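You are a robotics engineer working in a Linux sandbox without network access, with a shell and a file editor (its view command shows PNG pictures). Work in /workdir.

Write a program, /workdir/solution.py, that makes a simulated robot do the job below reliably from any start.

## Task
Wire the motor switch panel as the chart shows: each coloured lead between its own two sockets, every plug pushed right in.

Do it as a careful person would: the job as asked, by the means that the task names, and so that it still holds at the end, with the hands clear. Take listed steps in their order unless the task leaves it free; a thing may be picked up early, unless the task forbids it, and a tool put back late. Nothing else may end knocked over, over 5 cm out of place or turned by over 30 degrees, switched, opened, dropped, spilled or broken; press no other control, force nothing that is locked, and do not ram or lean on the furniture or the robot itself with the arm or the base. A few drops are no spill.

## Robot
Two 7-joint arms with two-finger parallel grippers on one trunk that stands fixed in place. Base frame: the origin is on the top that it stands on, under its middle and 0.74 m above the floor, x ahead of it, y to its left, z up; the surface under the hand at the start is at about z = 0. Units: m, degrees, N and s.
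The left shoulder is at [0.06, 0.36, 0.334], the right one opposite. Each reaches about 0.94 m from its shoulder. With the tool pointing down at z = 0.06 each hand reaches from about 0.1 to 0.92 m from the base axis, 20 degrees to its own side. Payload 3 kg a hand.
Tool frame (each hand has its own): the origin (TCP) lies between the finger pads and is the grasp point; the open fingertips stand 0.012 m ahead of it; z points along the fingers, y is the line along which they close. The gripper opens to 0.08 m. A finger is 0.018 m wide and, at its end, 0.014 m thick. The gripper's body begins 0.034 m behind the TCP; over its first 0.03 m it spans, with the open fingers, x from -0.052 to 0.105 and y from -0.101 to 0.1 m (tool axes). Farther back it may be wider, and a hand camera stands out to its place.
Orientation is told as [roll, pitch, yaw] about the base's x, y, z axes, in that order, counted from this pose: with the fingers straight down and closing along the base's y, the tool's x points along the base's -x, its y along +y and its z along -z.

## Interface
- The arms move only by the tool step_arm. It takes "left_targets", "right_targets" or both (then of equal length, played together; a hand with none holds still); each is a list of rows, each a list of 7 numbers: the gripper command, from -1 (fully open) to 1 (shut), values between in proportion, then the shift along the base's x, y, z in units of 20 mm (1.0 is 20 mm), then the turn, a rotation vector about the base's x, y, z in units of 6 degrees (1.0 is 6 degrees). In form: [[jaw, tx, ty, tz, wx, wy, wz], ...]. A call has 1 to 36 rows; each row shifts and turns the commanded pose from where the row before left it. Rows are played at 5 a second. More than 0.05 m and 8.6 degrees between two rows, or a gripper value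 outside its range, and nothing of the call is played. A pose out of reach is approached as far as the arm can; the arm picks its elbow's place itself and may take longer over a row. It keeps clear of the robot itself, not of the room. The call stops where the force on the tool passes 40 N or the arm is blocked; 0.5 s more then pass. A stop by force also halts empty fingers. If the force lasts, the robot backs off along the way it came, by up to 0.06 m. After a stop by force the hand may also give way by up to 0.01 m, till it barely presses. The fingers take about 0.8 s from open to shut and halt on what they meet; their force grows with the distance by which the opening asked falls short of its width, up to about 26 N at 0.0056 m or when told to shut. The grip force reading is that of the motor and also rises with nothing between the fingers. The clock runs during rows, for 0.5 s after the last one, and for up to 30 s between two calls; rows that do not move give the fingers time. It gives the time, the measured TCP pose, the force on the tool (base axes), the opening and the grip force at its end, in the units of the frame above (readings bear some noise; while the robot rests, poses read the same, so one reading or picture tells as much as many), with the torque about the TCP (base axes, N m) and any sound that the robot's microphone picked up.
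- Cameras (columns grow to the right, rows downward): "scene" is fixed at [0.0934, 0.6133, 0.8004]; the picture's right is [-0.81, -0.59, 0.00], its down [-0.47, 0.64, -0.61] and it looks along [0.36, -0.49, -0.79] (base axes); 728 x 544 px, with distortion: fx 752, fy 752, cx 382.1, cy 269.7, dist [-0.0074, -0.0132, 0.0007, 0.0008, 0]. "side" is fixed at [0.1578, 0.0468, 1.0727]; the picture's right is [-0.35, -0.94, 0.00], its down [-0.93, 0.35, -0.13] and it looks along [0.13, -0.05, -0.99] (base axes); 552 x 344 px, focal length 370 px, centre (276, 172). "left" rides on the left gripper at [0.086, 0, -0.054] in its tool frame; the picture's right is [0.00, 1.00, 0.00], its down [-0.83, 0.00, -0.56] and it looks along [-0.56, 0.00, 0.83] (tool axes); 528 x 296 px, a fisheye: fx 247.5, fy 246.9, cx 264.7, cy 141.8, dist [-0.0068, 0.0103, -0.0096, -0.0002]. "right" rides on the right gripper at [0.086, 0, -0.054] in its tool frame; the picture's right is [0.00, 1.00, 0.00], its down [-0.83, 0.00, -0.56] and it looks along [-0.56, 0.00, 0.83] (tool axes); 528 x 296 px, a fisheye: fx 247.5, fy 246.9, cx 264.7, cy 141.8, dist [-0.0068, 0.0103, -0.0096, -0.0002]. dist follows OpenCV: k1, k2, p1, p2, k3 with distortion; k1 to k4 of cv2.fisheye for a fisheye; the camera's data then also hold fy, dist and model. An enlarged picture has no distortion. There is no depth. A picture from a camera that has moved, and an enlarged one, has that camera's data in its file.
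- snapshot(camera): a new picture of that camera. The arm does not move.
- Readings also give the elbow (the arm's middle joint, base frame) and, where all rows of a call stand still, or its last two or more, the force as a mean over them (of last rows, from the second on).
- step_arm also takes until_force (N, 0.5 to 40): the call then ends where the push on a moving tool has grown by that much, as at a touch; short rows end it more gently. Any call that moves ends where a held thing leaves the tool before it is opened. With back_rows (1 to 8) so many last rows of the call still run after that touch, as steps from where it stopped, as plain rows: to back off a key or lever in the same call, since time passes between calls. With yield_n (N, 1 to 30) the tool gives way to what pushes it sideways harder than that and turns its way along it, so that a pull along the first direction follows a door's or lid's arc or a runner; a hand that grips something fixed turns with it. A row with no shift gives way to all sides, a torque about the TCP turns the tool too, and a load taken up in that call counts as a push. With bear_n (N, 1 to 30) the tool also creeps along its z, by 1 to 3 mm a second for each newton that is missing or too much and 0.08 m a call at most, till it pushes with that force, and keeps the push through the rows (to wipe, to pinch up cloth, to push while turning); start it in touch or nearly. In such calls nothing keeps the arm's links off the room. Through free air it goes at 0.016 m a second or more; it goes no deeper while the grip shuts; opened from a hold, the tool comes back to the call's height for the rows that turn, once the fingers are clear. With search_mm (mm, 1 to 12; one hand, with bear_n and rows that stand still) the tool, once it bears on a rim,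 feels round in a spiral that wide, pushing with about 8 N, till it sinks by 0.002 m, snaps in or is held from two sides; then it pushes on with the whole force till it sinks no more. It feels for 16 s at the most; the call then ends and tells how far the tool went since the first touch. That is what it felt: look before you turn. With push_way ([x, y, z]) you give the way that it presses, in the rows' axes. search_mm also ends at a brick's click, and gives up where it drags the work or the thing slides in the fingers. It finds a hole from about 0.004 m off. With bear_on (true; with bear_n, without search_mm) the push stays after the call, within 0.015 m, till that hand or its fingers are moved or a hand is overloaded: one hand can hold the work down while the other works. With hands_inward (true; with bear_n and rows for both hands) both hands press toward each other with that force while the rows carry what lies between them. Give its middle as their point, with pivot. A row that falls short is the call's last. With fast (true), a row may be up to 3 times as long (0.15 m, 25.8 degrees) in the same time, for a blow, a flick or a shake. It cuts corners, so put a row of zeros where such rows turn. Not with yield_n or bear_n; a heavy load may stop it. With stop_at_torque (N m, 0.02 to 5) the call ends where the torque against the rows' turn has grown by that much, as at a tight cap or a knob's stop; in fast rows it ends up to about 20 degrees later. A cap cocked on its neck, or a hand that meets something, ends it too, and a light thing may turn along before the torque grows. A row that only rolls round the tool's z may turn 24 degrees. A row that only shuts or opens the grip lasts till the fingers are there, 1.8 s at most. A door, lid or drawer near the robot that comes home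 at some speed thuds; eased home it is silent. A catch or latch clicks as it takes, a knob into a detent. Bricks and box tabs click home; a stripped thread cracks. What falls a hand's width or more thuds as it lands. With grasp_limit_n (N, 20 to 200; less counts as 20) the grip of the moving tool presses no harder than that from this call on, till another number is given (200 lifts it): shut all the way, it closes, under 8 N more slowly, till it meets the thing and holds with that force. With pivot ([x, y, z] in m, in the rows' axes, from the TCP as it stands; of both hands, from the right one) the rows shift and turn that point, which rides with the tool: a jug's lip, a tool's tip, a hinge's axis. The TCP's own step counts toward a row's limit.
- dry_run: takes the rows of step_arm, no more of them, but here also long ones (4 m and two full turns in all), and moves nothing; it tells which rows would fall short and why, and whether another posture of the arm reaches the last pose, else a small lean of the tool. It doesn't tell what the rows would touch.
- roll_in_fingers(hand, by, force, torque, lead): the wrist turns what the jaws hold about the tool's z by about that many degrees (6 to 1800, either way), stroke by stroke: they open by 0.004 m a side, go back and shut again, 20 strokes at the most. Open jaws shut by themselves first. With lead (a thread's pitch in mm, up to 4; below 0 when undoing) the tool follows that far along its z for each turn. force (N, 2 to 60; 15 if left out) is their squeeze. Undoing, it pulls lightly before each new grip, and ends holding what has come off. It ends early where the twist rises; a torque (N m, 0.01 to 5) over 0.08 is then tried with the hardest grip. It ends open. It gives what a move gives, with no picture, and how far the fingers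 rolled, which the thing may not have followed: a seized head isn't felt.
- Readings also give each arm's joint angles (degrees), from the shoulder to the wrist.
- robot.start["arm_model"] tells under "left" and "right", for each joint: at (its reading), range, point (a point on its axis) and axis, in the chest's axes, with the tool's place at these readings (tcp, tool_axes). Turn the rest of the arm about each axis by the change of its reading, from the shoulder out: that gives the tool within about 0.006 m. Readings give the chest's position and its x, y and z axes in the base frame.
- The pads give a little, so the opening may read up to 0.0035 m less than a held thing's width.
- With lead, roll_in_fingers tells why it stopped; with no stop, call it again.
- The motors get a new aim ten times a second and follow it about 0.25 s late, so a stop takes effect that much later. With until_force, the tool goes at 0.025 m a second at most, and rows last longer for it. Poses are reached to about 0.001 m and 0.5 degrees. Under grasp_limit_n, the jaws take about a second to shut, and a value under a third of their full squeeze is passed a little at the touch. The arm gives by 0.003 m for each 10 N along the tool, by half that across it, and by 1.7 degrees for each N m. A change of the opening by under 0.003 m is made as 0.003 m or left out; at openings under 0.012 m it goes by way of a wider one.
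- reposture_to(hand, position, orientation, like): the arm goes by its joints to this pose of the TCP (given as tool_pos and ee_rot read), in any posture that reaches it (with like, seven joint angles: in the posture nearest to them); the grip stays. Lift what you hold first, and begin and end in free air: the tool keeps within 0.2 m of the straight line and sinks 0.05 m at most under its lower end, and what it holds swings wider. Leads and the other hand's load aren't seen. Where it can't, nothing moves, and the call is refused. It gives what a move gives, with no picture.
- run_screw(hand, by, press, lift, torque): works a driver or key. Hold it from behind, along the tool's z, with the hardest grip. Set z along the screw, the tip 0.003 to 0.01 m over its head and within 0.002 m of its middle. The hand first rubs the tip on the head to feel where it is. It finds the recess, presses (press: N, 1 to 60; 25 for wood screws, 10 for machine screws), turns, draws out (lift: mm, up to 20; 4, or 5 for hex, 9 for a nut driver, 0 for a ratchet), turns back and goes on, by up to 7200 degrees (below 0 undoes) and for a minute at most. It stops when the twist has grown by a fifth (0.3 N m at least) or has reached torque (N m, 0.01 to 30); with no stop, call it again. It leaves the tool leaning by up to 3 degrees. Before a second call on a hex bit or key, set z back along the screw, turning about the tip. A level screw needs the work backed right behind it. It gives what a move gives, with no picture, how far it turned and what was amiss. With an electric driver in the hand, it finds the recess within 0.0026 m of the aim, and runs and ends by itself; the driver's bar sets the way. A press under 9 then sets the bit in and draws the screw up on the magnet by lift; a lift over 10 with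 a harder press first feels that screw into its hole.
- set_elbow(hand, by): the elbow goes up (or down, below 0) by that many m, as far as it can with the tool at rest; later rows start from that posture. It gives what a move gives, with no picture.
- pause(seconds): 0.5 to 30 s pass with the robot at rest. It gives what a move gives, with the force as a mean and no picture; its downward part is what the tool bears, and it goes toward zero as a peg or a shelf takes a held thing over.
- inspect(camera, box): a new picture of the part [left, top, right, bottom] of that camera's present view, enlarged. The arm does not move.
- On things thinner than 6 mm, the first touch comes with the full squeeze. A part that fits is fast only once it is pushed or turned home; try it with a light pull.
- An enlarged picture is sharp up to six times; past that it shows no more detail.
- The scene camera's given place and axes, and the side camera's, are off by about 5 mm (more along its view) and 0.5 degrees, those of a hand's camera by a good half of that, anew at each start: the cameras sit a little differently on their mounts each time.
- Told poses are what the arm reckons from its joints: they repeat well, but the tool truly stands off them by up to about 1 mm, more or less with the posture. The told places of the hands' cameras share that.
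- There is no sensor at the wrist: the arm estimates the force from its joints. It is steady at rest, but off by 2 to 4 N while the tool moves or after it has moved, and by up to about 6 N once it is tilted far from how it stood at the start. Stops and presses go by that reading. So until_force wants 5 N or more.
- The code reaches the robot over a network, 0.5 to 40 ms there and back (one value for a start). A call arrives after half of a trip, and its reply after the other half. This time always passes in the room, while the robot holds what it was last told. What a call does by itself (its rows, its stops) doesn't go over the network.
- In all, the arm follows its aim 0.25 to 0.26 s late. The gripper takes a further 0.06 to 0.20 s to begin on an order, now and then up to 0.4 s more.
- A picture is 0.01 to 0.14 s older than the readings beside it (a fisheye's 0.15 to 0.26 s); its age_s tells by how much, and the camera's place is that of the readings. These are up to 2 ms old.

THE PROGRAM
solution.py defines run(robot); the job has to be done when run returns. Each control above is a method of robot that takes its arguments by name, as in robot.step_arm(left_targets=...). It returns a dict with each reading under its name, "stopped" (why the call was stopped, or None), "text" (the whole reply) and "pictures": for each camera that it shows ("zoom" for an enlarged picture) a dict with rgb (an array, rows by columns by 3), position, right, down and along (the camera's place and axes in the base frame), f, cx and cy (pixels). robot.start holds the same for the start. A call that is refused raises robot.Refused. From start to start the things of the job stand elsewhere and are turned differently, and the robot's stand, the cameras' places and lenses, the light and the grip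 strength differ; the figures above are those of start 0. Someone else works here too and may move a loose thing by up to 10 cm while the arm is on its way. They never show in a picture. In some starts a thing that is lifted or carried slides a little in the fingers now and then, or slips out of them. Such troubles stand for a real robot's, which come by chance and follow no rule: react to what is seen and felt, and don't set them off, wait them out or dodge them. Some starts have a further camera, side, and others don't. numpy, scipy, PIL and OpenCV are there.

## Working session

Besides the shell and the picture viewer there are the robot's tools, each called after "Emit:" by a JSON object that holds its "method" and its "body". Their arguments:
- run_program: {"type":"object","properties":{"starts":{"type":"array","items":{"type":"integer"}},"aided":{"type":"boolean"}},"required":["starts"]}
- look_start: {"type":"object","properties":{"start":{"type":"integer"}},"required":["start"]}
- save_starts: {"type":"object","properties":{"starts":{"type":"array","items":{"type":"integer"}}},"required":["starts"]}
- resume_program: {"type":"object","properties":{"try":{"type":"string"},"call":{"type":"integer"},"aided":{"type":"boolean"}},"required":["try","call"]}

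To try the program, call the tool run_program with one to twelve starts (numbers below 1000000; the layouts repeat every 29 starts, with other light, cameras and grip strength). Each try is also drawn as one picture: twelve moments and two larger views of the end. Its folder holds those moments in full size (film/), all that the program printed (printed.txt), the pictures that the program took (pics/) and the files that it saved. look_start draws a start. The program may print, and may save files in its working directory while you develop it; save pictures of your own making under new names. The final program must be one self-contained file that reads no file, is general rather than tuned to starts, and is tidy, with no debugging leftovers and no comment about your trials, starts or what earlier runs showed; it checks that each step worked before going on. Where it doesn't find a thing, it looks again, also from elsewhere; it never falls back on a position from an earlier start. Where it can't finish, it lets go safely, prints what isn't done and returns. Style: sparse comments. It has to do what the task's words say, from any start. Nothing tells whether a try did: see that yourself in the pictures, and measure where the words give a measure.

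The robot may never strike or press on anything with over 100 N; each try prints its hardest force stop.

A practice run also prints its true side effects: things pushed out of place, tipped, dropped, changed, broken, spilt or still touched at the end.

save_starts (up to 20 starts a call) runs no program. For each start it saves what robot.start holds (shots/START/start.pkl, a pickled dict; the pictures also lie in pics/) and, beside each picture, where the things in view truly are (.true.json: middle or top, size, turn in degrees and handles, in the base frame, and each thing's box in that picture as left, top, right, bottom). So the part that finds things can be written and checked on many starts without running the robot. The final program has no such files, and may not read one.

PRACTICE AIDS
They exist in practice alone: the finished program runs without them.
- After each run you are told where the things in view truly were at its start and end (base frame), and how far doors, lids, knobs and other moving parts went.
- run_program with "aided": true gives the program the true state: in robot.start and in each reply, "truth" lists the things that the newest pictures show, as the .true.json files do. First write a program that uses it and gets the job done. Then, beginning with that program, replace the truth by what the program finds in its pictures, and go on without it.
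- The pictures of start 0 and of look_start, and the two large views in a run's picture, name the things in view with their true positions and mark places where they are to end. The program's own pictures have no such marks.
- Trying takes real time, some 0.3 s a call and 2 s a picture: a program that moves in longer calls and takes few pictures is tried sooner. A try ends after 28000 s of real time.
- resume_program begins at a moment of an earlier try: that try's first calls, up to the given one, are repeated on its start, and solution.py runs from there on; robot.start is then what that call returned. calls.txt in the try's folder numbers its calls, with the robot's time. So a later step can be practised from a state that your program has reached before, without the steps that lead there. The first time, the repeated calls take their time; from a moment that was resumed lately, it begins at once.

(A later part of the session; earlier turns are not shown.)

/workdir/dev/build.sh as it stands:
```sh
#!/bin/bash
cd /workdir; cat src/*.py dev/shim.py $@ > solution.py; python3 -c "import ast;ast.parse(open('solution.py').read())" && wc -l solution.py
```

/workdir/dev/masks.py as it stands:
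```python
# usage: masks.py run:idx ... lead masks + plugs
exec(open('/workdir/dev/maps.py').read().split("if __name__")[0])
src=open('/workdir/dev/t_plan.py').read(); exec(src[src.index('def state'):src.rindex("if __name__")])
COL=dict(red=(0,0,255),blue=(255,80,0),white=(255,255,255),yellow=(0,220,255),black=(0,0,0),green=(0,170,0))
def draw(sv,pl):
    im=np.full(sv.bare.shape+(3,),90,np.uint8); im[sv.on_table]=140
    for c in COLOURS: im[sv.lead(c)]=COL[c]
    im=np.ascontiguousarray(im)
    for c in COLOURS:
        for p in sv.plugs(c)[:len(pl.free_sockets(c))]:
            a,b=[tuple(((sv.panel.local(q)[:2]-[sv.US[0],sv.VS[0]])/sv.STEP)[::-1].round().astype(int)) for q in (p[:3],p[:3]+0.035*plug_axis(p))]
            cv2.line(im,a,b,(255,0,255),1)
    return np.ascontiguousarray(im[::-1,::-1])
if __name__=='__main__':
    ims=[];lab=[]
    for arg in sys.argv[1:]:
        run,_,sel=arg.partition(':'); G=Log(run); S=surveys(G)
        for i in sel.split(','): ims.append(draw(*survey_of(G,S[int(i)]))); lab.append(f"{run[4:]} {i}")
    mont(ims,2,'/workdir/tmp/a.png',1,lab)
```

```bash
cd /workdir; cat src/c_panel.py src/d_chart.py src/e_leads.py; cat dev/story.py; cat dev/shim.py
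```

```text
class Panel:
    """Frame of the panel: u runs into its face, v along it to the left, z stays z."""

    def __init__(self, x, y, yaw):
        self.origin, self.yaw = np.array([x, y, 0.0]), yaw
        self.inward, self.left = unit(yaw), unit(yaw + np.pi / 2)
        self.axes = np.array([self.inward, self.left, UP])

    def place(self, uvz):
        return self.origin + np.asarray(uvz) @ self.axes

    def local(self, points):
        return (points - self.origin) @ self.axes.T

    def pose(self, u, v, z, pitch=0.0):
        """A tool pose that faces the panel."""
        return np.r_[self.place([u, v, z]), self.yaw, pitch]


def table_colour(view):
    """Median colour of the table top in front of the robot."""
    spots = lattice(np.arange(0.18, 0.40, 0.005), np.arange(-0.45, 0.45, 0.005), [0.0]).reshape(-1, 3)
    colours = view.sample(view.rgb, spots)
    return np.median(colours[colours.sum(1) > 60], 0)


def goldness(view, table):
    rgb = cv2.GaussianBlur(view.rgb, (0, 0), 0.6) / table * np.float32([1.0, 0.87, 0.73])
    return np.clip((np.minimum(rgb[..., 0], 1.2 * rgb[..., 1]) - rgb[..., 2]) / (rgb.mean(2) + 0.3), 0, 0.6)


def ring_score(view, gold, centres, yaw=0.0):
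    """How much each point looks like the middle of a socket's gold ring."""
    turns = np.linspace(0, 2 * np.pi, 10, endpoint=False)[:, None]
    circle = np.cos(turns) * unit(yaw + np.pi / 2) + np.sin(turns) * UP
    ring, around = (view.sample(gold, centres[..., None, :] + r * circle) for r in (0.0052, 0.0105))
    return ring.mean(-1) - ring.std(-1) - around.mean(-1) - 0.4 * view.sample(gold, centres)


def find_ring(view, gold, panel, v):
    """Middle of the ring near v in a distant picture, and its score."""
    spot, score = search(lambda uvz: ring_score(view, gold, panel.place(uvz), panel.yaw),
                         [0, v, SOCKET_Z], [0.006, 0.006, 0], [17, 17, 1])
    return panel.place(spot), score


def fit_ring(view, gold, panel, v):
    """Middle of the ring near v, from its outer edge in an enlarged picture, and its score."""
    turns = np.linspace(0, 2 * np.pi, 32, endpoint=False)[:, None]
    circle = np.cos(turns) * panel.left + np.sin(turns) * UP

    def edge(uvz):
        inner, outer = (view.sample(gold, panel.place(uvz)[:, None] + (RING + r) * circle) for r in (-0.0004, 0.0004))
        return (inner - outer).mean(1)

    spot, score = search(edge, [0, v, SOCKET_Z], [0, 0.006, 0.006], [1, 31, 31])
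    return panel.place(spot), score


def find_panel(views):
    """Fits the row of twelve rings; returns None unless nearly all of them are seen."""
    step = 0.002
    xs, ys = np.arange(0.32, 0.62, step), np.arange(-0.6, 0.6, step)
    golds = [goldness(view, table_colour(view)) for view in views]
    spots = lattice(xs, ys, [SOCKET_Z])[:, :, 0]
    rings = np.max([ring_score(view, gold, spots) for view, gold in zip(views, golds)], 0)
    rings = ndimage.gaussian_filter(np.clip(ndimage.maximum_filter(rings, 3), 0, 0.15), 1)

    def row_score(poses):
        x, y, yaw = poses.T[..., None]
        cells = [(x - SOCKETS * np.sin(yaw) - xs[0]) / step, (y + SOCKETS * np.cos(yaw) - ys[0]) / step]
        return ndimage.map_coordinates(rings, cells, order=0).sum(1)

    rough = Panel(*search(row_score, [0.46, 0, 0], [0.12, 0.3, 0.3], [61, 151, 61], rounds=1)[0])
    seen = []
    for v in SOCKETS:
        centre, score = max((find_ring(view, gold, rough, v) for view, gold in zip(views, golds)),
                            key=lambda found: found[1])
        if score > 0.06:
            seen.append((v, *centre[:2]))
    if len(seen) < 11:
        return None
    seen = np.array(seen)
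    (dx, dy), (x, y) = np.polyfit(seen[:, 0], seen[:, 1:], 1)
    return Panel(x, y, np.arctan2(-dx, dy))


def read_chart(view, panel):
    """Follows lines across the chart's wires and returns {colour: its two sockets}, or None."""
    heights, widths = np.arange(0.36, 0.06, -0.001), np.arange(0.42, -0.42, -0.001)
    picture = view.sample(view.rgb, panel.place(lattice([0.25], widths, heights)[0].swapaxes(0, 1)))
    paper = cv2.blur(cv2.morphologyEx(picture, cv2.MORPH_CLOSE, np.ones((25, 25), np.uint8)), (15, 15))
    card = paper.min(2) > 0.72 * np.percentile(paper.min(2), 97)
    red, green, blue = np.moveaxis(picture / (paper + 1), -1, 0)
    inks = {"red": red - np.maximum(green, blue) > 0.17,
            "blue": blue - np.maximum(red, green) > 0.12,
            "yellow": np.minimum(red, green) - blue > 0.25,
            "green": green - np.maximum(red, blue) > 0.07}
    inks["red"] &= ~inks["yellow"]
    coloured = ndimage.binary_dilation(np.any(list(inks.values()), 0), iterations=2)
    inks["black"] = (np.maximum(np.maximum(red, green), blue) < 0.5) & ~coloured
    columns, votes = np.arange(len(widths)), []
    for slope in np.arange(-0.1, 0.11, 0.02):
        for row in range(0, len(heights), 2):
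            rows = np.clip(row + slope * (columns - columns.mean()), 0, len(heights) - 1).astype(int)
            wires = []
            for colour, ink in inks.items():
                ends = np.flatnonzero(np.diff(np.r_[0, (ink & card)[rows, columns], 0]))
                runs = [(a + b) / 2 for a, b in ends.reshape(-1, 2) if 2 <= b - a <= 16]
                if len(runs) != 2:
                    break
                wires += [(at, colour) for at in runs]
            else:
                votes += match_terminals(sorted(wires))
    best = max(votes, key=votes.count, default=None)
    if best is None or votes.count(best) < max(4, 0.7 * len(votes)):
        return None
    return {colour: [i for i, c in enumerate(best) if c == colour] for colour in COLOURS}


def match_terminals(wires):
    """Spreads ten inked wires over the twelve terminals; the two left over take the white one."""
    at, found = np.array([w[0] for w in wires]), []
    for blank in combinations(range(12), 2):
        spacing = np.delete(SOCKETS, blank)
        error = np.polyval(np.polyfit(spacing, at, 2), spacing) - at
        if np.abs(error).max() < 0.012 * np.ptp(at):
            colours = iter(w[1] for w in wires)
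            found.append(tuple("white" if i in blank else next(colours) for i in range(12)))
    return found if len(found) == 1 else []


def colour_maps(view, table, ignore):
    """For each lead colour, and for the bare table, a picture that is 1 on it and 0 elsewhere."""
    ratio = cv2.GaussianBlur(view.rgb, (0, 0), 0.5) / table
    grey = ratio.mean(2)
    plain = (np.ptp(ratio, axis=2) < 0.16 * grey) & ~ignore
    light = np.ones_like(grey)
    for tolerance, sigma in ((0.55, 6), (0.22, 3)):
        weight = (plain & (np.abs(np.log(grey / light + 1e-3)) < tolerance)).astype(np.float32)
        level, share = (cv2.resize(cv2.GaussianBlur(cv2.resize(image, None, None, 0.25, 0.25, cv2.INTER_AREA),
                                                    (0, 0), sigma), grey.shape[::-1])
                        for image in (weight * grey, weight))
        light = (level + 0.01 * light) / (share + 0.01)
    red, green, blue = np.moveaxis(ratio / light[..., None], -1, 0)
    top, low = np.maximum(np.maximum(red, green), blue), np.minimum(np.minimum(red, green), blue)
    tint = np.maximum(np.abs(green - 0.6 * red - 0.4 * blue) - 0.035, 0.4 * (top - low - 0.24))
    maps = {"red": (red - np.maximum(green, blue)) / (0.4 * red + 0.1),
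            "blue": np.minimum((blue - green) / (0.35 * blue + 0.15), (1.2 - red) / 0.5),
            "white": np.minimum(np.minimum((blue - 1.05) / 0.55, (red - 0.7) / 0.4), (green - 0.9) / 0.45),
            "yellow": (np.minimum(red, 2.2 * green - 1.1 * red) - blue) / (0.45 * green + 0.15),
            "black": (0.82 - red + np.minimum(blue - red, 0.15) - 5 * np.maximum(tint, 0)) / 0.5,
            "green": np.minimum(green - red, 0.6 * (green - red) + green - blue) / (0.4 * green + 0.12),
            "bare": 1.0 * ((top - low < 0.2) & (low > 0.6) & (top < 1.3))}
    return {colour: np.where(ignore, 0, np.clip(image, 0, 1)).astype(np.float32) for colour, image in maps.items()}


def outline_table():
    """Rows of station, radius, angle round the axis (0 is the side) and outward lean along the axis."""
    rows = [(s, BARREL, a, 0) for s in np.linspace(-0.015, 0.008, 6) for a in (0, np.pi)]
    rows += [(FRONT - 0.0002, BARREL - 0.0001, a, 1) for a in np.radians([35, 48, 60, 120, 132, 145])]
    rows += [(REAR + 0.0007, BARREL - 0.0002, a, 1) for a in np.radians([-25, -38, -142, -155])]
    rows += [(s, r, a, 0) for s, r in ((-0.0235, 0.0031), (-0.0255, 0.0028)) for a in (0, np.pi)]
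    return np.array(rows).T


def arc(station, radius, start, stop, count):
    return np.array([(station, radius, a, 1) for a in np.radians(np.linspace(start, stop, count))]).T


OUTLINE = outline_table()
FLANKS = OUTLINE[:, OUTLINE[0] < FRONT - 0.001]
FRONT_RIM = arc(FRONT, BARREL, 30, 150, 12)
REAR_GLEAM = arc(REAR + 0.00135, BARREL - 0.001, 55, 125, 8)
PIN_END = np.array([(TIP - 0.0015, 0.0017, a, 0) for a in (0, np.pi)]).T


def plug_axis(poses):
    """Pin direction of poses (x, y, z, yaw, rise)."""
    yaw, rise = poses[..., 3], poses[..., 4]
    return np.stack([np.cos(yaw) * np.cos(rise), np.sin(yaw) * np.cos(rise), np.sin(rise)], -1)


def plug_outline(view, poses, table=OUTLINE):
    """Points on the outline of plugs as the view sees them, and the outward directions there."""
    station, radius, angle, lean = table[..., None]
    axis = plug_axis(poses)[:, None]
    middle = poses[:, None, :3] + station * axis
    ray = middle - view.origin
    ray /= np.linalg.norm(ray, axis=-1, keepdims=True)
    side = np.cross(axis, ray)
    side /= np.linalg.norm(side, axis=-1, keepdims=True) + 1e-9
    ahead, rim = np.cross(ray, side), np.cross(side, axis)
    squash = (rim * ahead).sum(-1, keepdims=True)
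    points = middle + radius * (np.cos(angle) * side + np.sin(angle) * np.sign(squash) * rim)
    outward = np.cos(angle) * (1 - lean + lean * (np.abs(squash) + 0.15)) * side + np.sin(angle) * ahead
    return points, outward / np.linalg.norm(outward, axis=-1, keepdims=True)


def plug_score(view, image, poses, margin):
    """About 1 where a plug of the image's colour has that pose."""
    points, outward = plug_outline(view, poses)
    edges = view.sample(image, points - margin * outward) - view.sample(image, points + margin * outward)
    axis = plug_axis(poses)[:, None]
    side = np.cross(UP, axis)

    def level(stations, offset=0.0):
        return view.sample(image, poses[:, None, :3] + np.array(stations)[:, None] * axis + offset * side)

    def thread(stations):
        return np.max([level(stations, offset) for offset in (-0.003, 0, 0.003)], 0).mean(1)

    body = level([-0.022, -0.014, -0.006, 0.002, 0.007]).mean(1)
    return 0.6 * edges.mean(1) + 0.25 * body + 0.15 * (thread([-0.033, -0.039]) - thread([0.031, 0.035]))


def girth(view, image, pose):
    """About 1 where the image's colour is as wide as a plug's barrel there, much less on a cable."""
    points, outward = plug_outline(view, pose[None], OUTLINE[:, :12])
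    return view.sample(image, points - 0.002 * outward).reshape(-1, 2).min(1).mean()


def outline_reader(view, margin):
    """Returns a function that reads the picture's log colours at offsets from the outlines of plugs."""
    image = np.log(cv2.GaussianBlur(view.rgb, (0, 0), 0.6 * margin * view.focal[0] / 0.1) + 12)

    def across(poses, table, offsets):
        points, outward = plug_outline(view, poses, table)
        return [view.sample(image, points + offset * outward) for offset in offsets]
    return across


def fit_held_plug(view, expected):
    """Pose of the plug between the pads, from an enlarged picture, and how well its outline shows."""
    basis = np.zeros((4, 5))
    basis[:, :3] = [unit(expected[3]), unit(expected[3] + np.pi / 2), UP, -0.5 * GRIP_AT * UP]
    basis[3, 4] = 1
    weight = np.where((FLANKS[3] == 0) & (FLANKS[0] > -0.012), 0.3, 1.0)
    ray = (expected[:3] - view.origin) / np.linalg.norm(expected[:3] - view.origin)

    def scorer(margin):
        across = outline_reader(view, margin)

        def score(changes):
            poses = expected + changes @ basis
            flanks = np.linalg.norm(np.subtract(*across(poses, FLANKS, (-margin, margin))), axis=-1)
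            front = np.subtract(*across(poses, FRONT_RIM, (-margin, margin))).reshape(len(poses), 2, -1, 3)
            front = np.linalg.norm(front.mean(2), axis=-1).min(1)
            inner, ridge, outer = across(poses, REAR_GLEAM, (-0.0007, 0, 0.0007))
            gleam = (ridge - 0.35 * inner - 0.65 * outer).mean((1, 2))
            gold = (np.subtract(*across(poses, PIN_END, (-0.001, 0.0012))) @ [1, 0, -1]).min(1).clip(0)
            pin_shows = np.clip((np.arccos(plug_axis(poses) @ ray) - 0.5) / 0.12, 0, 1)
            doubt = np.log1p((changes / [0.004, 0.001, 0.001, 0.07]) ** 2) @ [0.02, 0.01, 0.04, 0.01]
            return (0.4 * np.tanh(flanks / 0.35) @ weight / weight.sum() + 0.3 * front / (front + 0.1)
                    + 0.3 * np.tanh(gleam / 0.25) + 0.2 * pin_shows * (np.tanh(gold / 0.25) - 0.4)
                    - doubt - 1.5 * changes[:, 3] ** 2)
        return score

    change, _ = search(scorer(0.0005), np.zeros(4), [0.012, 0.0008, 0.005, 0.35], [17, 3, 21, 23], rounds=1)
    change, score = search(scorer(0.0003), change, [0.002, 0.0007, 0.001, 0.05], [9, 7, 9, 9], rounds=2)
    return expected + change @ basis, score


def find_seated_plug(view, image, panel, v):
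    """Pose of a plug of the image's colour in the socket at v, and its score."""
    return search(lambda poses: plug_score(view, image, poses, 0.0013), panel.pose(-0.005 - FRONT, v, SOCKET_Z),
                  [0.008, 0.003, 0, 0, 0], [17, 7, 1, 1, 1], rounds=2)


def fit_seated_plug(view, rough):
    """The same pose, exactly, from an enlarged picture."""
    across = outline_reader(view, 0.0002)

    def score(poses):
        return np.tanh(np.linalg.norm(np.subtract(*across(poses, FLANKS, (-0.0005, 0.0005))), axis=-1) / 0.5).mean(1)

    return search(score, rough, [0.003, 0.002, 0, 0, 0], [25, 17, 1, 1, 1], rounds=2)[0]


def shortfalls(depths):
    """By how much plugs stand proud of the line of their neighbours, where they do."""
    if len(depths) < 4:
        level = dict.fromkeys(depths, TIP - FRONT - 0.002)
    else:
        vs, values = SOCKETS[list(depths)], np.array(list(depths.values()))
        slope = np.median([(values[i] - values[j]) / (vs[i] - vs[j]) for i, j in combinations(range(len(vs)), 2)])
        slope = np.clip(slope, -0.008, 0.008)
        level = dict(zip(depths, np.median(values - slope * vs) + slope * vs))
    return {socket: level[socket] - depth for socket, depth in depths.items() if level[socket] - depth > 0.0012}


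exec(open('/workdir/dev/ld.py').read())
for r in sys.argv[1:]: print('==',r); Log(r).story()


# ---- dev shim
import pickle as _pk, time as _tm, traceback as _tb
_LOG=[]
def NOTE(_t,**k): _LOG.append(("note",_t,k))
class _Proxy:
    def __init__(s,r): s._r=r; s.start=r.start; s.Refused=r.Refused; s.n=0; s.t=0
    def __getattr__(s,name):
        f=getattr(s._r,name)
        def g(**k):
            r=f(**k); s.n+=1; d=dict(r); d['n']=s.n
            if 'pictures' in d:
                d['pictures']={c:{**{a:b for a,b in p.items() if a!='rgb'},'jpg':cv2.imencode('.jpg',p['rgb'],[cv2.IMWRITE_JPEG_QUALITY,97])[1]} for c,p in d['pictures'].items()}
            _LOG.append((name,k,d)); return r
        return g
_run=run
_init=Job.__init__
def _keep(s,r): _init(s,r); globals()['_JOB']=s
Job.__init__=_keep
def run(robot):
    try: _run(_Proxy(robot))
    except Exception: print(_tb.format_exc()[-1500:])
    j=_JOB; _LOG.append(('job',0,dict(mount=j.arms.mount,panel=j.panel and (*j.panel.origin[:2],j.panel.yaw),table=j.table,filled=j.planner and j.planner.filled,wiring=j.planner and j.planner.wiring)))
    _pk.dump(_LOG,open('log.pkl','wb'))
```

```bash
cd /workdir; bash dev/build.sh
```

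```text
1387 solution.py
```

Emit:
{"method": "run_program", "body": {"starts": [27,26,25,28,1], "aided": true}}

```text
start 27: the program ran to its end; ended at 718 s after 514 calls; force stops 0; side effects: none; picture: runs/022_start27/film.png
truly, at the start (base frame, m): yellow link lead middle [0.221, 0.317, 0.003]; yellow plug middle [0.304, 0.337, 0.006], turned -92.0 degrees; yellow plug middle [0.303, 0.291, 0.006], turned -92.0 degrees; green link lead middle [0.225, 0.214, 0.003]; green plug middle [0.304, 0.249, 0.006], turned -78.0 degrees; green plug middle [0.305, 0.22, 0.006], turned -71.0 degrees; blue link lead middle [0.201, 0.055, 0.003]; blue plug middle [0.315, 0.142, 0.006], turned -101.0 degrees; blue plug middle [0.29, -0.06, 0.006], turned -96.0 degrees; red link lead middle [0.233, -0.155, 0.003]; red plug middle [0.302, -0.105, 0.006], turned -70.0 degrees; red plug middle [0.318, -0.148, 0.006], turned -70.0 degrees; black link lead middle [0.248, -0.233, 0.003]; black plug middle [0.331, -0.214, 0.006], turned -93.0 degrees; black plug middle [0.329, -0.26, 0.006], turned -93.0 degrees; white link lead middle [0.332, 0.486, 0.003]
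truly, at the end (base frame, m): yellow link lead middle [0.291, 0.046, 0.033]; yellow plug middle [0.37, 0.078, 0.05], turned -90.0 degrees; yellow plug middle [0.37, 0.014, 0.05], turned -90.0 degrees; green link lead middle [0.303, -0.149, 0.036]; green plug middle [0.37, -0.202, 0.05], turned -90.0 degrees; green plug middle [0.37, -0.1, 0.05], turned -89.0 degrees; blue link lead middle [0.294, 0.127, 0.022]; blue plug middle [0.37, 0.282, 0.05], turned -89.0 degrees; blue plug middle [0.37, -0.024, 0.05], turned -90.0 degrees; red link lead middle [0.304, 0.273, 0.035]; red plug middle [0.37, 0.218, 0.05], turned -90.0 degrees; red plug middle [0.37, 0.32, 0.05], turned -90.0 degrees; black link lead middle [0.292, -0.113, 0.035]; black plug middle [0.37, -0.062, 0.05], turned -90.0 degrees; black plug middle [0.37, -0.164, 0.05], turned -90.0 degrees; white link lead middle [0.298, 0.147, 0.029]
Trying again: a motion was stopped: out of reach
Trying again: there is no room for the hand at the red lead
Trying again: the fingers met something beside the red lead
Trying again: there is no room for the hand at the red lead
Trying again: the red lead is no longer where it was
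Trying again: the red lead is no longer where it was
Trying again: the fingers met something beside the red lead
Trying again: the fingers met something beside the red lead
Trying again: the fingers met something beside the red lead
Trying again: the fingers met something beside the red lead
Trying again: the fingers met something beside the red lead
Trying again: the fingers met something beside the red lead
Trying again: the fingers met something beside the red lead
Trying again: the fingers met something beside the red lead
All six leads are wired and every plug is right in.

start 26: the program ran to its end; ended at 717 s after 476 calls; force stops 1, the hardest at 40 N; side effects: none; picture: runs/022_start26/film.png
truly, at the start (base frame, m): yellow link lead middle [0.24, 0.339, 0.003]; yellow plug middle [0.31, 0.388, 0.006], turned -70.0 degrees; yellow plug middle [0.326, 0.345, 0.006], turned -72.0 degrees; green link lead middle [0.217, 0.286, 0.005]; green plug middle [0.295, 0.262, 0.006], turned -120.0 degrees; green plug middle [0.29, 0.246, 0.006], turned -105.0 degrees; blue link lead middle [0.261, 0.133, 0.003]; blue plug middle [0.375, 0.249, 0.006], turned -93.0 degrees; blue plug middle [0.365, 0.034, 0.006], turned -93.0 degrees; red link lead middle [0.223, -0.033, 0.003]; red plug middle [0.296, 0.012, 0.006], turned -74.0 degrees; red plug middle [0.309, -0.032, 0.006], turned -74.0 degrees; black link lead middle [0.313, -0.247, 0.003]; black plug middle [0.383, -0.197, 0.006], turned -70.0 degrees; black plug middle [0.399, -0.241, 0.006], turned -70.0 degrees; white link lead middle [0.346, 0.532, 0.003]
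truly, at the end (base frame, m): yellow link lead middle [0.34, 0.095, 0.034]; yellow plug middle [0.42, 0.128, 0.05], turned -90.0 degrees; yellow plug middle [0.42, 0.064, 0.05], turned -90.0 degrees; green link lead middle [0.352, -0.1, 0.037]; green plug middle [0.42, -0.152, 0.05], turned -90.0 degrees; green plug middle [0.42, -0.05, 0.05], turned -89.0 degrees; blue link lead middle [0.346, 0.17, 0.021]; blue plug middle [0.42, 0.332, 0.05], turned -90.0 degrees; blue plug middle [0.42, 0.026, 0.05], turned -90.0 degrees; red link lead middle [0.367, 0.299, 0.031]; red plug middle [0.42, 0.37, 0.05], turned 91.0 degrees; red plug middle [0.42, 0.268, 0.05], turned -94.0 degrees; black link lead middle [0.342, -0.062, 0.035]; black plug middle [0.42, -0.012, 0.05], turned -90.0 degrees; black plug middle [0.42, -0.114, 0.05], turned -90.0 degrees; white link lead middle [0.34, 0.198, 0.036]
Trying again: the fingers met something beside the red lead
Trying again: the red lead is not between the pads
Trying again: the fingers met something beside the red lead
Trying again: the fingers met something beside the red lead
Trying again: the fingers met something beside the red lead
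Trying again: the fingers met something beside the red lead
Trying again: the fingers met something beside the red lead
Trying again: the red lead is not between the pads
Trying again: the red lead is no longer where it was
Trying again: no lead is in sight and in reach
All six leads are wired and every plug is right in.

start 25: the program ran to its end; ended at 525 s after 346 calls; force stops 0; side effects: none; picture: runs/022_start25/film.png
truly, at the start (base frame, m): yellow link lead middle [0.173, 0.109, 0.003]; yellow plug middle [0.258, 0.12, 0.006], turned -98.0 degrees; yellow plug middle [0.251, 0.075, 0.006], turned -98.0 degrees; green link lead middle [0.294, 0.052, 0.003]; green plug middle [0.378, 0.076, 0.006], turned -97.0 degrees; green plug middle [0.373, 0.03, 0.006], turned -97.0 degrees; blue link lead middle [0.233, -0.174, 0.003]; blue plug middle [0.317, -0.052, 0.006], turned -82.0 degrees; blue plug middle [0.351, -0.265, 0.006], turned -81.0 degrees; red link lead middle [0.196, -0.173, 0.006]; red plug middle [0.283, -0.181, 0.006], turned -110.0 degrees; red plug middle [0.262, -0.225, 0.006], turned -110.0 degrees; black link lead middle [0.257, -0.373, 0.003]; black plug middle [0.341, -0.392, 0.006], turned -118.0 degrees; black plug middle [0.32, -0.432, 0.006], turned -118.0 degrees; white link lead middle [0.365, 0.258, 0.003]
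truly, at the end (base frame, m): yellow link lead middle [0.341, -0.156, 0.032]; yellow plug middle [0.42, -0.122, 0.05], turned -90.0 degrees; yellow plug middle [0.42, -0.186, 0.05], turned -90.0 degrees; green link lead middle [0.351, -0.345, 0.038]; green plug middle [0.42, -0.402, 0.05], turned -90.0 degrees; green plug middle [0.42, -0.3, 0.05], turned -91.0 degrees; blue link lead middle [0.342, -0.07, 0.028]; blue plug middle [0.42, 0.082, 0.05], turned -90.0 degrees; blue plug middle [0.42, -0.224, 0.05], turned -90.0 degrees; red link lead middle [0.353, 0.068, 0.036]; red plug middle [0.42, 0.018, 0.05], turned -90.0 degrees; red plug middle [0.42, 0.12, 0.05], turned -90.0 degrees; black link lead middle [0.342, -0.311, 0.037]; black plug middle [0.42, -0.262, 0.05], turned -90.0 degrees; black plug middle [0.42, -0.364, 0.05], turned -90.0 degrees; white link lead middle [0.34, -0.051, 0.034]
Trying again: the fingers met something beside the white lead
Trying again: the green lead is not between the pads
All six leads are wired and every plug is right in.

start 28: the program ran to its end; ended at 438 s after 294 calls; force stops 0; side effects: none; picture: runs/022_start28/film.png
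truly, at the start (base frame, m): yellow link lead middle [0.279, 0.287, 0.003]; yellow plug middle [0.367, 0.294, 0.006], turned -106.0 degrees; yellow plug middle [0.354, 0.25, 0.006], turned -106.0 degrees; green link lead middle [0.276, 0.182, 0.003]; green plug middle [0.359, 0.201, 0.006], turned -93.0 degrees; green plug middle [0.357, 0.155, 0.006], turned -93.0 degrees; blue link lead middle [0.252, 0.016, 0.003]; blue plug middle [0.351, 0.126, 0.006], turned -88.0 degrees; blue plug middle [0.357, -0.089, 0.006], turned -88.0 degrees; red link lead middle [0.224, -0.176, 0.003]; red plug middle [0.302, -0.141, 0.006], turned -82.0 degrees; red plug middle [0.308, -0.187, 0.006], turned -82.0 degrees; black link lead middle [0.295, -0.285, 0.003]; black plug middle [0.379, -0.269, 0.006], turned -94.0 degrees; black plug middle [0.376, -0.315, 0.006], turned -94.0 degrees; white link lead middle [0.211, 0.347, 0.003]
truly, at the end (base frame, m): yellow link lead middle [0.34, -0.011, 0.036]; yellow plug middle [0.42, 0.028, 0.05], turned -90.0 degrees; yellow plug middle [0.42, -0.036, 0.05], turned -90.0 degrees; green link lead middle [0.352, -0.199, 0.038]; green plug middle [0.42, -0.252, 0.05], turned -90.0 degrees; green plug middle [0.42, -0.15, 0.05], turned -90.0 degrees; blue link lead middle [0.341, 0.079, 0.028]; blue plug middle [0.42, 0.232, 0.05], turned -90.0 degrees; blue plug middle [0.42, -0.074, 0.05], turned -90.0 degrees; red link lead middle [0.353, 0.217, 0.039]; red plug middle [0.42, 0.168, 0.05], turned -91.0 degrees; red plug middle [0.42, 0.27, 0.05], turned -90.0 degrees; black link lead middle [0.342, -0.162, 0.036]; black plug middle [0.42, -0.112, 0.05], turned -90.0 degrees; black plug middle [0.42, -0.214, 0.05], turned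 -90.0 degrees; white link lead middle [0.34, 0.098, 0.035]
All six leads are wired and every plug is right in.

start 1: the program ran to its end; ended at 515 s after 333 calls; force stops 0; side effects: none; picture: runs/022_start1/film.png
truly, at the start (base frame, m): yellow link lead middle [0.217, 0.243, 0.003]; yellow plug middle [0.302, 0.249, 0.006], turned -101.0 degrees; yellow plug middle [0.293, 0.204, 0.006], turned -101.0 degrees; green link lead middle [0.161, 0.089, 0.003]; green plug middle [0.229, 0.141, 0.006], turned -68.0 degrees; green plug middle [0.247, 0.099, 0.006], turned -68.0 degrees; blue link lead middle [0.181, -0.048, 0.003]; blue plug middle [0.295, 0.047, 0.006], turned -96.0 degrees; blue plug middle [0.271, -0.166, 0.006], turned -96.0 degrees; red link lead middle [0.223, -0.245, 0.003]; red plug middle [0.303, -0.213, 0.006], turned -84.0 degrees; red plug middle [0.308, -0.258, 0.006], turned -83.0 degrees; black link lead middle [0.225, -0.326, 0.003]; black plug middle [0.31, -0.314, 0.006], turned -98.0 degrees; black plug middle [0.304, -0.36, 0.006], turned -98.0 degrees; white link lead middle [0.245, 0.338, 0.003]
truly, at the end (base frame, m): yellow link lead middle [0.29, -0.055, 0.034]; yellow plug middle [0.37, -0.022, 0.05], turned -90.0 degrees; yellow plug middle [0.37, -0.086, 0.05], turned -90.0 degrees; green link lead middle [0.303, -0.249, 0.034]; green plug middle [0.37, -0.302, 0.05], turned -90.0 degrees; green plug middle [0.37, -0.2, 0.05], turned -89.0 degrees; blue link lead middle [0.291, 0.03, 0.029]; blue plug middle [0.37, 0.182, 0.05], turned -90.0 degrees; blue plug middle [0.37, -0.124, 0.05], turned -90.0 degrees; red link lead middle [0.303, 0.167, 0.038]; red plug middle [0.37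, 0.118, 0.05], turned -90.0 degrees; red plug middle [0.37, 0.22, 0.05], turned -90.0 degrees; black link lead middle [0.293, -0.212, 0.034]; black plug middle [0.37, -0.162, 0.05], turned -90.0 degrees; black plug middle [0.37, -0.264, 0.05], turned -90.0 degrees; white link lead middle [0.29, 0.048, 0.036]
All six leads are wired and every plug is right in.
```

```bash
cd /workdir; python3 dev/story.py 022_start27 022_start26 | cut -c1-220
```

```text
== 022_start27
#15 t=19 yellow park right plug [-75. 232.] -2 hand -2 0.0 goal [  71. -620.] side 1 cost 2.3
#31 t=53 green park right plug [-75. 191.] 12 hand 12 0.0 goal [  11. -410.] side -1 cost 6.1
#48 t=87 blue -> 7 left plug [ -91. -118.] -7 hand -7 0.0 goal  side 1 cost 1.1
     # 56 STOP/heard stopped in row 5 (left hand): it sank and bears again, or is held from two sides; the comm None
       search 11.9  F [-3.4, -0.1, 2.5] w 0.0106
#67 t=113 blue -> 1 right plug [-64.  84.] -12 hand -12 0.0 goal  side -1 cost 0.3
#86 t=140 yellow -> 6 right plug [  78. -621.] 8 hand 8 0.0 goal  side 1 cost 0.4
#107 t=175 yellow -> 5 right plug [-43.  32.] 21 hand 4 -0.25 goal  side -1 cost 2.5
     #112 fit d=[-0.8 -0.1 -0.5] rise -2.5 q 0.80 ring [ 0.4 -0.4] 0.55 err [-1.63  0.25  0.17] tilt 88 yaw 0
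#126 t=201 white -> 4 left plug [ 15. 367.] -29 hand -29 0.0 goal  side 1 cost 1.1
#146 t=234 white -> 3 right plug [-64. 124.] 36 hand 7 0.0 goal  side -1 cost 2.7
#165 t=259 red -> 0 right plug [ -61. -207.] 20 hand 20 -0.13 goal  side 1 cost 4.0
     # 171 trouble {'text': 'a motion was stopped: out of reach'}
     # 180 STOP/heard None thud
#189 t=293 black -> 8 left plug [ -49. -273.] -3 hand -3 -0.13 goal  side -1 cost 0.7
#209 t=325 black -> 10 left plug [ -44. -196.] -26 hand -9 -0.25 goal  side 1 cost 3.5
#225 t=345 red -> 0 right plug [-51. 264.] 42 hand 19 -0.25 goal  side 1 cost 8.3
     # 227 trouble {'text': 'there is no room for the hand at the red lead'}
#234 t=363 red -> 0 right plug [-49. 263.] 43 hand 20 -0.25 goal  side 1 cost 17.3
     # 236 trouble {'text': 'the fingers met something beside the red lead'}
#251 t=373 red -> 0 right plug [-52. 263.] 43 hand 15 -0.13 goal  side 1 cost 19.5
     # 253 trouble {'text': 'there is no room for the hand at the red lead'}
#260 t=390 red -> 2 right plug [-69. 301.] 38 hand 20 -0.13 goal  side -1 cost 18.5
#277 t=418 red -> 0 right plug [-63. 116.] -3 hand -3 0.0 goal  side 1 cost 14.5
     # 279 trouble {'text': 'the red lead is no longer where it was'}
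#283 t=426 red -> 0 right plug [-64. 116.] -3 hand -3 -0.13 goal  side 1 cost 27.2
     # 285 trouble {'text': 'the red lead is no longer where it was'}
#301 t=437 red -> 2 right seated [-10. 159.] 0 hand 0 0.0 goal  side -1 cost 27.7
     # 306 STOP/heard None pop
#323 t=474 red park right plug [-74.  98.] -5 hand -5 0.0 goal [-81. 229.] side 1 cost 9.3
     # 325 trouble {'text': 'the fingers met something beside the red lead'}
#332 t=488 red -> 0 right plug [-69.  80.] -37 hand -19 -0.25 goal  side 1 cost 12.2
     # 334 trouble {'text': 'the fingers met something beside the red lead'}
#354 t=507 red park right plug [-69.  79.] -37 hand -14 0.0 goal [-99. 229.] side 1 cost 17.3
     # 356 trouble {'text': 'the fingers met something beside the red lead'}
#363 t=520 red park right plug [-69.  76.] -37 hand -14 0.0 goal [-81. 229.] side 1 cost 23.8
     # 365 trouble {'text': 'the fingers met something beside the red lead'}
#371 t=529 red -> 2 right seated [-10. 159.] 0 hand 0 0.0 goal  side -1 cost 30.7
     # 376 STOP/heard None pop
#393 t=570 red park right plug [-68. 101.] -7 hand -7 0.0 goal [-81. 229.] side 1 cost 15.8
     # 395 trouble {'text': 'the fingers met something beside the red lead'}
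#402 t=583 red park right plug [-62.  89.] -28 hand -5 0.0 goal [-81. 229.] side 1 cost 11.4
     # 404 trouble {'text': 'the fingers met something beside the red lead'}
#424 t=602 red park left plug [-57.  81.] -30 hand -7 0.0 goal [-81.  89.] side 1 cost 17.2
     # 426 trouble {'text': 'the fingers met something beside the red lead'}
#433 t=614 red park right plug [-56.  79.] -30 hand -8 0.0 goal [-81. 229.] side 1 cost 17.2
     # 435 trouble {'text': 'the fingers met something beside the red lead'}
#442 t=627 red -> 0 right plug [-53.  76.] -31 hand -14 -0.25 goal  side 1 cost 25.9
     #447 fit d=[ 5.5  0.2 -0.3] rise -11.5 q 0.69 ring [ 0.4 -0.3] 0.48 err [ 5.15  0.45 -2.35] tilt 78 yaw -6
       push 18.8 False F [-15.6, -5.2, 2.0] w 0.0102
#465 t=659 green -> 11 left plug [  18. -410.] -7 hand -7 -0.25 goal  side -1 cost 4.1
     #471 fit d=[-0.   0.3 -0.6] rise -2.4 q 0.73 ring [ 0.9 -1.1] 0.56 err [-0.66  0.55 -1.47] tilt 88 yaw 1
#485 t=694 green -> 9 left plug [ -61. -348.] -34 hand -17 -0.25 goal  side 1 cost 4.3
== 022_start26
#15 t=18 red park left plug [-120. -142.] 17 hand 17 0.0 goal [ 71. 560.] side 1 cost 4.8
#33 t=51 green park right plug [-134.  154.] -30 hand -30 0.2 goal [ -47. -440.] side -1 cost 6.1
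#50 t=85 yellow park right plug [-102.  237.] 19 hand 19 0.0 goal [  71. -620.] side 1 cost 3.3
#66 t=118 blue -> 7 right plug [-64. -74.] -3 hand -3 0.0 goal  side 1 cost 0.3
#85 t=141 blue -> 1 right plug [-46. 138.] -4 hand -4 -0.25 goal  side -1 cost 1.5
#104 t=168 yellow -> 6 right plug [  81. -621.] 6 hand 6 0.0 goal  side 1 cost 0.3
#125 t=203 yellow -> 5 right plug [-62.  37.] 30 hand 8 0.0 goal  side -1 cost 2.1
#144 t=228 white -> 4 left plug [ -5. 386.] -10 hand -10 0.0 goal  side 1 cost 1.1
#164 t=262 white -> 3 right plug [-47. 125.] 23 hand 6 -0.25 goal  side -1 cost 2.5
     #169 fit d=[ 4.8  0.6 -0.4] rise -3.0 q 0.66 ring [1.2 0. ] 0.49 
#183 t=288 black -> 8 left plug [ -46. -307.] 20 hand 20 -0.13 goal  side -1 cost 0.8
#203 t=321 black -> 10 left plug [ -42. -196.] -25 hand -2 -0.25 goal  side 1 cost 2.9
#222 t=348 red -> 0 left plug [ 76. 565.] 4 hand 4 0.0 goal  side 1 cost 2.7
     # 225 trouble {'text': 'the fingers met something beside the red lead'}
#232 t=364 red -> 0 left plug [ 99. 573.] 12 hand 12 0.0 goal  side 1 cost 4.2
     # 236 trouble {'text': 'the red lead is not between the pads'}
#256 t=385 red -> 0 left plug [122. 587.] 25 hand 25 0.0 goal  side 1 cost 5.7
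     # 258 trouble {'text': 'the fingers met something beside the red lead'}
#265 t=399 red -> 0 left plug [123. 589.] 25 hand 25 0.0 goal  side 1 cost 10.7
     # 268 trouble {'text': 'the fingers met something beside the red lead'}
#275 t=415 red -> 0 left plug [149. 599.] 22 hand 22 0.0 goal  side 1 cost 8.7
     # 277 trouble {'text': 'the fingers met something beside the red lead'}
#295 t=432 red -> 2 left plug [154. 573.] -27 hand -27 0.0 goal  side -1 cost 14.6
     # 297 trouble {'text': 'the fingers met something beside the red lead'}
#304 t=446 red -> 0 left plug [150. 601.] 22 hand 22 0.0 goal  side 1 cost 13.7
     # 306 trouble {'text': 'the fingers met something beside the red lead'}
#314 t=461 red -> 2 left plug [154. 574.] -26 hand -26 -0.13 goal  side -1 cost 19.4
     # 318 trouble {'text': 'the red lead is not between the pads'}
#335 t=477 red -> 2 left plug [163. 571.] -149 hand -149 0.0 goal  side -1 cost 28.6
     # 337 trouble {'text': 'the red lead is no longer where it was'}
#344 t=501 red park left cable [ 64. 595.] -130 hand -130 0.0 goal [ 71. 530.] side 1 cost 21.4
     # 353 STOP/heard stopped in row 1 (left hand): the force on the tool passed its limit at 40 N (the readings None
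     # 358 trouble {'text': 'no lead is in sight and in reach'}
#368 t=550 red -> 2 right plug [-127.  247.] -109 hand 269 0.0 goal  side 1 cost 16.9
#386 t=586 red -> 0 left seated [-10. 159.] 0 hand 0 0.0 goal  side 1 cost 25.7
     # 391 STOP/heard None pop
#407 t=625 red -> 2 left plug [-83. 306.] -61 hand -61 0.0 goal  side -1 cost 12.1
     #412 fit d=[ 5.5 -0.4 -0.6] rise -11.2 q 0.74 ring [1. 0.] 0.39 err [ 5.06 -0.51 -2.83] tilt 78 yaw -47
#427 t=658 green -> 11 left plug [ -29. -439.] -9 hand -9 -0.25 goal  side -1 cost 3.5
     #433 fit d=[ 0.2 -0.2 -0. ] rise -2.4 q 0.78 ring [ 0.8 -0.3] 0.56 err [ 0.82  0.21 -0.42] tilt 88 yaw 0
#447 t=692 green -> 9 left plug [ -46. -340.] -26 hand -9 -0.25 goal  side 1 cost 3.6
```

View /workdir/runs/022_start26/film.png

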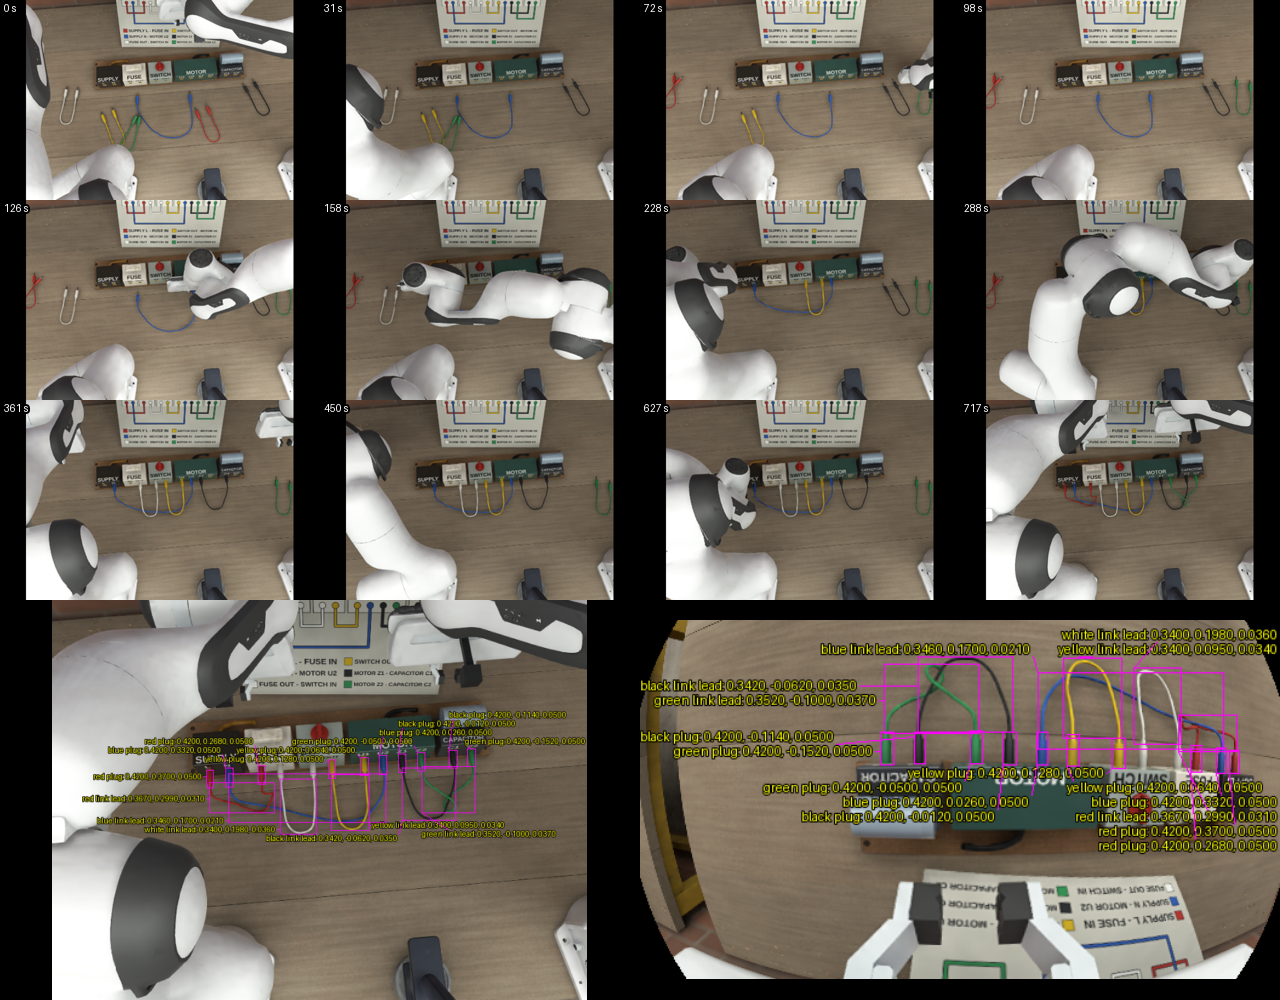

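```bash
cd /workdir; cat dev/calls.py; cat dev/tr.py; cat dev/sv.py; python3 dev/calls.py 022_start26 15 32 | cut -c1-200; python3 dev/calls.py 022_start26 218 240 | cut -c1-200
```

```text
# usage: calls.py run a b : calls with numbers a..b
exec(open('/workdir/dev/ld.py').read())
G=Log(sys.argv[1]); a,b=int(sys.argv[2]),int(sys.argv[3]); full=len(sys.argv)>4
for name,k,d in G.L:
    if name in('note','job') or not a<=d['n']<=b: continue
    if name=='step_arm':
        for h in HANDS:
            if h+'_targets' in k:
                r=np.array(k[h+'_targets']); o={x:y for x,y in k.items() if 'targets' not in x}
                print('#',d['n'],h,len(r),'rows',(r[:,1:4].sum(0)*20).round(1),o,'->',G.uvz(d[h+'_tool_pos']),d[h+'_ee_rot'],'F',d[h+'_force'],'w',d[h+'_gripper_width'],d.get('heard'),'|',str(d['stopped'])[:160])
                if full: print('      q',d[h+'_joint angles'],'T',d[h+'_ft_torque'])
        if 'reach' in d['text']: print('     TEXT',[l for l in d['text'].split('\n') if 'reach' in l])
    else: print('#',d['n'],name,d['text'][:200].replace('\n',' ') if name in('dry_run',) else '')
# usage: tr.py run colour a b : truth of a colour's plugs at calls a..b
exec(open('/workdir/dev/ld.py').read())
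G=Log(sys.argv[1]); a,b=int(sys.argv[3]),int(sys.argv[4])
for name,k,d in G.L:
    if name in('note','job') or not a<=d['n']<=b or name=='dry_run' and len(sys.argv)<6: continue
    h=[h for h in HANDS if h+'_targets' in k]
    print('#',d['n'],name,[(x,G.uvz(d[x+'_tool_pos']).tolist(),d[x+'_gripper_width'],d[x+'_gripper_force']) for x in h if x+'_tool_pos' in d],G.truth(d,sys.argv[2]),d.get('heard'),str(d.get('stopped'))[:100])
# usage: sv.py run:callno ... : the survey before that call, as picture and masks
exec(open('/workdir/dev/masks.py').read().rsplit("if __name__",1)[0])
def survey_before(G,n): return [s for s in surveys(G) if s[0][3]['n']<n and s[0][4]['left_tool_pos'][2]>0.25][-1]
if __name__=='__main__':
    ims=[];lab=[]
    for arg in sys.argv[1:]:
        run,_,sel=arg.partition(':'); G=Log(run)
        for n in sel.split(','):
            s=survey_before(G,int(n)); ims+=[rect(G,*s,res=0.002,u=(0.2,-0.33),v=0.68),draw(*survey_of(G,s))]; lab+=[f"{run[4:]} {n}",""]
    mont(ims,2,'/workdir/tmp/a.png',1,lab)
# 15 dry_run every row is in reach
# 16 left 2 rows [ 11.3   1.9 -43.8] {} -> [-128.1 -143.5   61.7] [0.2, 0.0, 16.7] F [-0.4, 1.0, 2.1] w 0.0197 None | None
# 17 left 11 rows [ -0.2  -0.7 -48.5] {'until_force': 10} -> [-127.9 -144.9   12.7] [0.2, 0.0, 16.6] F [-0.7, 0.7, 1.7] w 0.0197 None | None
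# 18 left 1 rows [0. 0. 0.] {} -> [-127.9 -144.9   12.6] [0.2, 0.0, 16.6] F [-0.6, 0.7, 1.8] w 0.0108 None | None
# 19 left 36 rows [240.8 730.4 322.3] {} -> [113.4 584.4 335.5] [0.1, -0.1, 0.2] F [0.5, -0.4, 1.1] w 0.0108 None | None
# 20 left 11 rows [7.5 0.  0. ] {} -> [120.9 584.8 335. ] [0.1, -0.1, 0.2] F [0.3, -0.3, 0.0] w 0.0108 None | None
# 21 left 18 rows [ -50.   -25.1 -300.8] {} -> [ 70.5 558.9  34.7] [0.1, -0.1, 0.2] F [0.3, 0.0, 0.3] w 0.0108 None | None
# 22 left 5 rows [  0.   0. -20.] {'until_force': 6} -> [ 70.8 559.1  24.3] [0.1, -0.1, 0.2] F [1.1, 0.7, 0.3] w 0.0108 None | stopped in row 5 (left hand): the force on the tool changed by as much as
# 23 left 1 rows [0. 0. 0.] {} -> [ 70.7 559.1  24.3] [0.1, -0.1, 0.2] F [0.8, 0.5, 0.3] w 0.0206 None | None
# 24 left 2 rows [ 0.  0. 35.] {} -> [ 70.2 558.8  58.8] [0.1, -0.1, 0.2] F [0.2, 0.4, 1.0] w 0.0206 None | None
# 25 left 14 rows [-140.3 -309.3  240.7] {} -> [-70.8 250.1 300.2] [0.0, 24.1, 0.2] F [1.4, -0.3, -0.1] w 0.0206 None | None
# 25 right 14 rows [ 39.5 498.3 -35. ] {} -> [ -70.  -250.   299.2] [-0.5, 24.1, 0.0] F [1.6, 3.9, -3.1] w 0.0199 None | None
# 26 snapshot 
# 27 snapshot 
# 28 dry_run every row is in reach
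# 29 left 14 rows [-38.7 281.7  35. ] {} -> [-108.7  531.6  334.6] [-0.1, 0.1, 0.1] F [-0.1, 0.1, 0.9] w 0.0206 None | None
# 29 right 14 rows [ -80.9  410.7 -195. ] {} -> [-149.9  160.8  104.5] [-0.1, 3.1, -31.0] F [2.8, 1.9, -2.6] w 0.0199 None | None
# 30 snapshot 
# 31 dry_run right hand would fall short: row 3 (row 3: the arm would meet the robot's body; short by 0.006 m and 0.0 degrees; another posture of the arm reaches the last pose)
# 32 dry_run right hand would fall short: row 3 (row 3: the arm would meet the robot's body; short by 0.006 m and 0.0 degrees; another posture of the arm reaches the last pose)
# 218 snapshot 
# 219 dry_run every row is in reach
# 220 left 14 rows [ 125.5  315.9 -195. ] {} -> [ 57.4 566.9 104.5] [-0.1, 0.3, -0.8] F [0.1, 0.3, 0.1] w 0.0199 None | None
# 220 right 14 rows [ -39.5 -498.3   35. ] {} -> [-109.4 -748.4  333.4] [-0.2, 0.3, 0.1] F [2.0, -0.3, -2.8] w 0.0202 None | None
# 221 snapshot 
# 222 dry_run every row is in reach
# 223 left 3 rows [-24.2  -3.6 -43.8] {} -> [ 33.4 562.8  60.4] [-0.1, 0.3, 3.7] F [0.0, 0.7, -0.2] w 0.0199 None | None
# 224 left 11 rows [ -1.7  -0.7 -47.2] {'until_force': 10} -> [ 31.6 562.8  16.1] [0.0, 0.3, 3.7] F [-0.4, -0.3, 3.1] w 0.0197 None | stopped in row 11 (left hand): the force on the tool changed by as
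# 225 left 8 rows [34.9  2.3  1. ] {'until_force': 10} -> [ 66.9 564.5  16.8] [-0.1, 0.3, 3.7] F [1.0, 1.8, 0.9] w 0.0199 None | None
# 226 left 12 rows [ -66.2 -205.2  282.9] {} -> [  0.5 359.7 299.4] [-0.1, 23.8, 0.2] F [1.3, 1.1, -0.1] w 0.0199 None | None
# 226 right 12 rows [109.6 388.4 -35. ] {} -> [   0.9 -360.   298.2] [-0.3, 24.3, 0.3] F [0.8, 2.4, -0.4] w 0.0202 None | None
# 227 snapshot 
# 228 snapshot 
# 229 dry_run every row is in reach
# 230 left 12 rows [  77.6  208.9 -195. ] {} -> [ 78.4 567.9 104.5] [-0.3, -0.1, 9.0] F [0.3, 0.7, -0.1] w 0.0199 None | None
# 230 right 12 rows [-109.6 -388.4   35. ] {} -> [-109.6 -748.7  333.7] [-0.1, 0.5, -0.1] F [1.1, 2.0, -0.5] w 0.0202 None | None
# 231 snapshot 
# 232 dry_run every row is in reach
# 233 left 2 rows [ -7.3  -2.  -43.8] {} -> [ 71.  566.1  60. ] [-0.2, -0.2, 12.2] F [0.6, -1.3, 0.3] w 0.0199 None | None
# 234 left 11 rows [ -0.4   0.7 -46.8] {'until_force': 10} -> [ 70.6 567.2  16.1] [-0.1, -0.3, 12.2] F [-0.3, -1.0, 3.9] w 0.0197 None | None
# 235 left 5 rows [19.6  4.1  1. ] {'until_force': 10} -> [ 89.8 570.2  16.2] [-0.1, -0.2, 12.1] F [-1.4, -0.3, 3.3] w 0.0199 None | None
# 236 left 1 rows [0. 0. 0.] {} -> [ 90.5 570.7  16.3] [-0.1, -0.3, 12.1] F [0.8, 0.5, 2.2] w 0.0048 None | None
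# 237 left 1 rows [0. 0. 0.] {} -> [ 90.3 570.   16.1] [-0.1, -0.3, 12.0] F [1.5, -0.6, 2.9] w 0.0194 None | None
# 238 left 2 rows [ 0.  0. 35.] {} -> [ 89.7 570.2  49.8] [-0.1, -0.3, 12.1] F [0.3, -0.2, -0.9] w 0.0197 None | None
# 239 left 16 rows [ -59.1 -401.6  149.6] {} -> [ 29.7 169.2 199.4] [-0.2, 23.7, 0.0] F [0.5, 1.3, -0.5] w 0.0197 None | None
# 239 right 16 rows [ 139.3  578.5 -135. ] {} -> [  31.8 -170.2  199. ] [-0.2, 24.5, 0.1] F [0.2, 1.6, -2.1] w 0.0202 None | None
# 240 snapshot 
```

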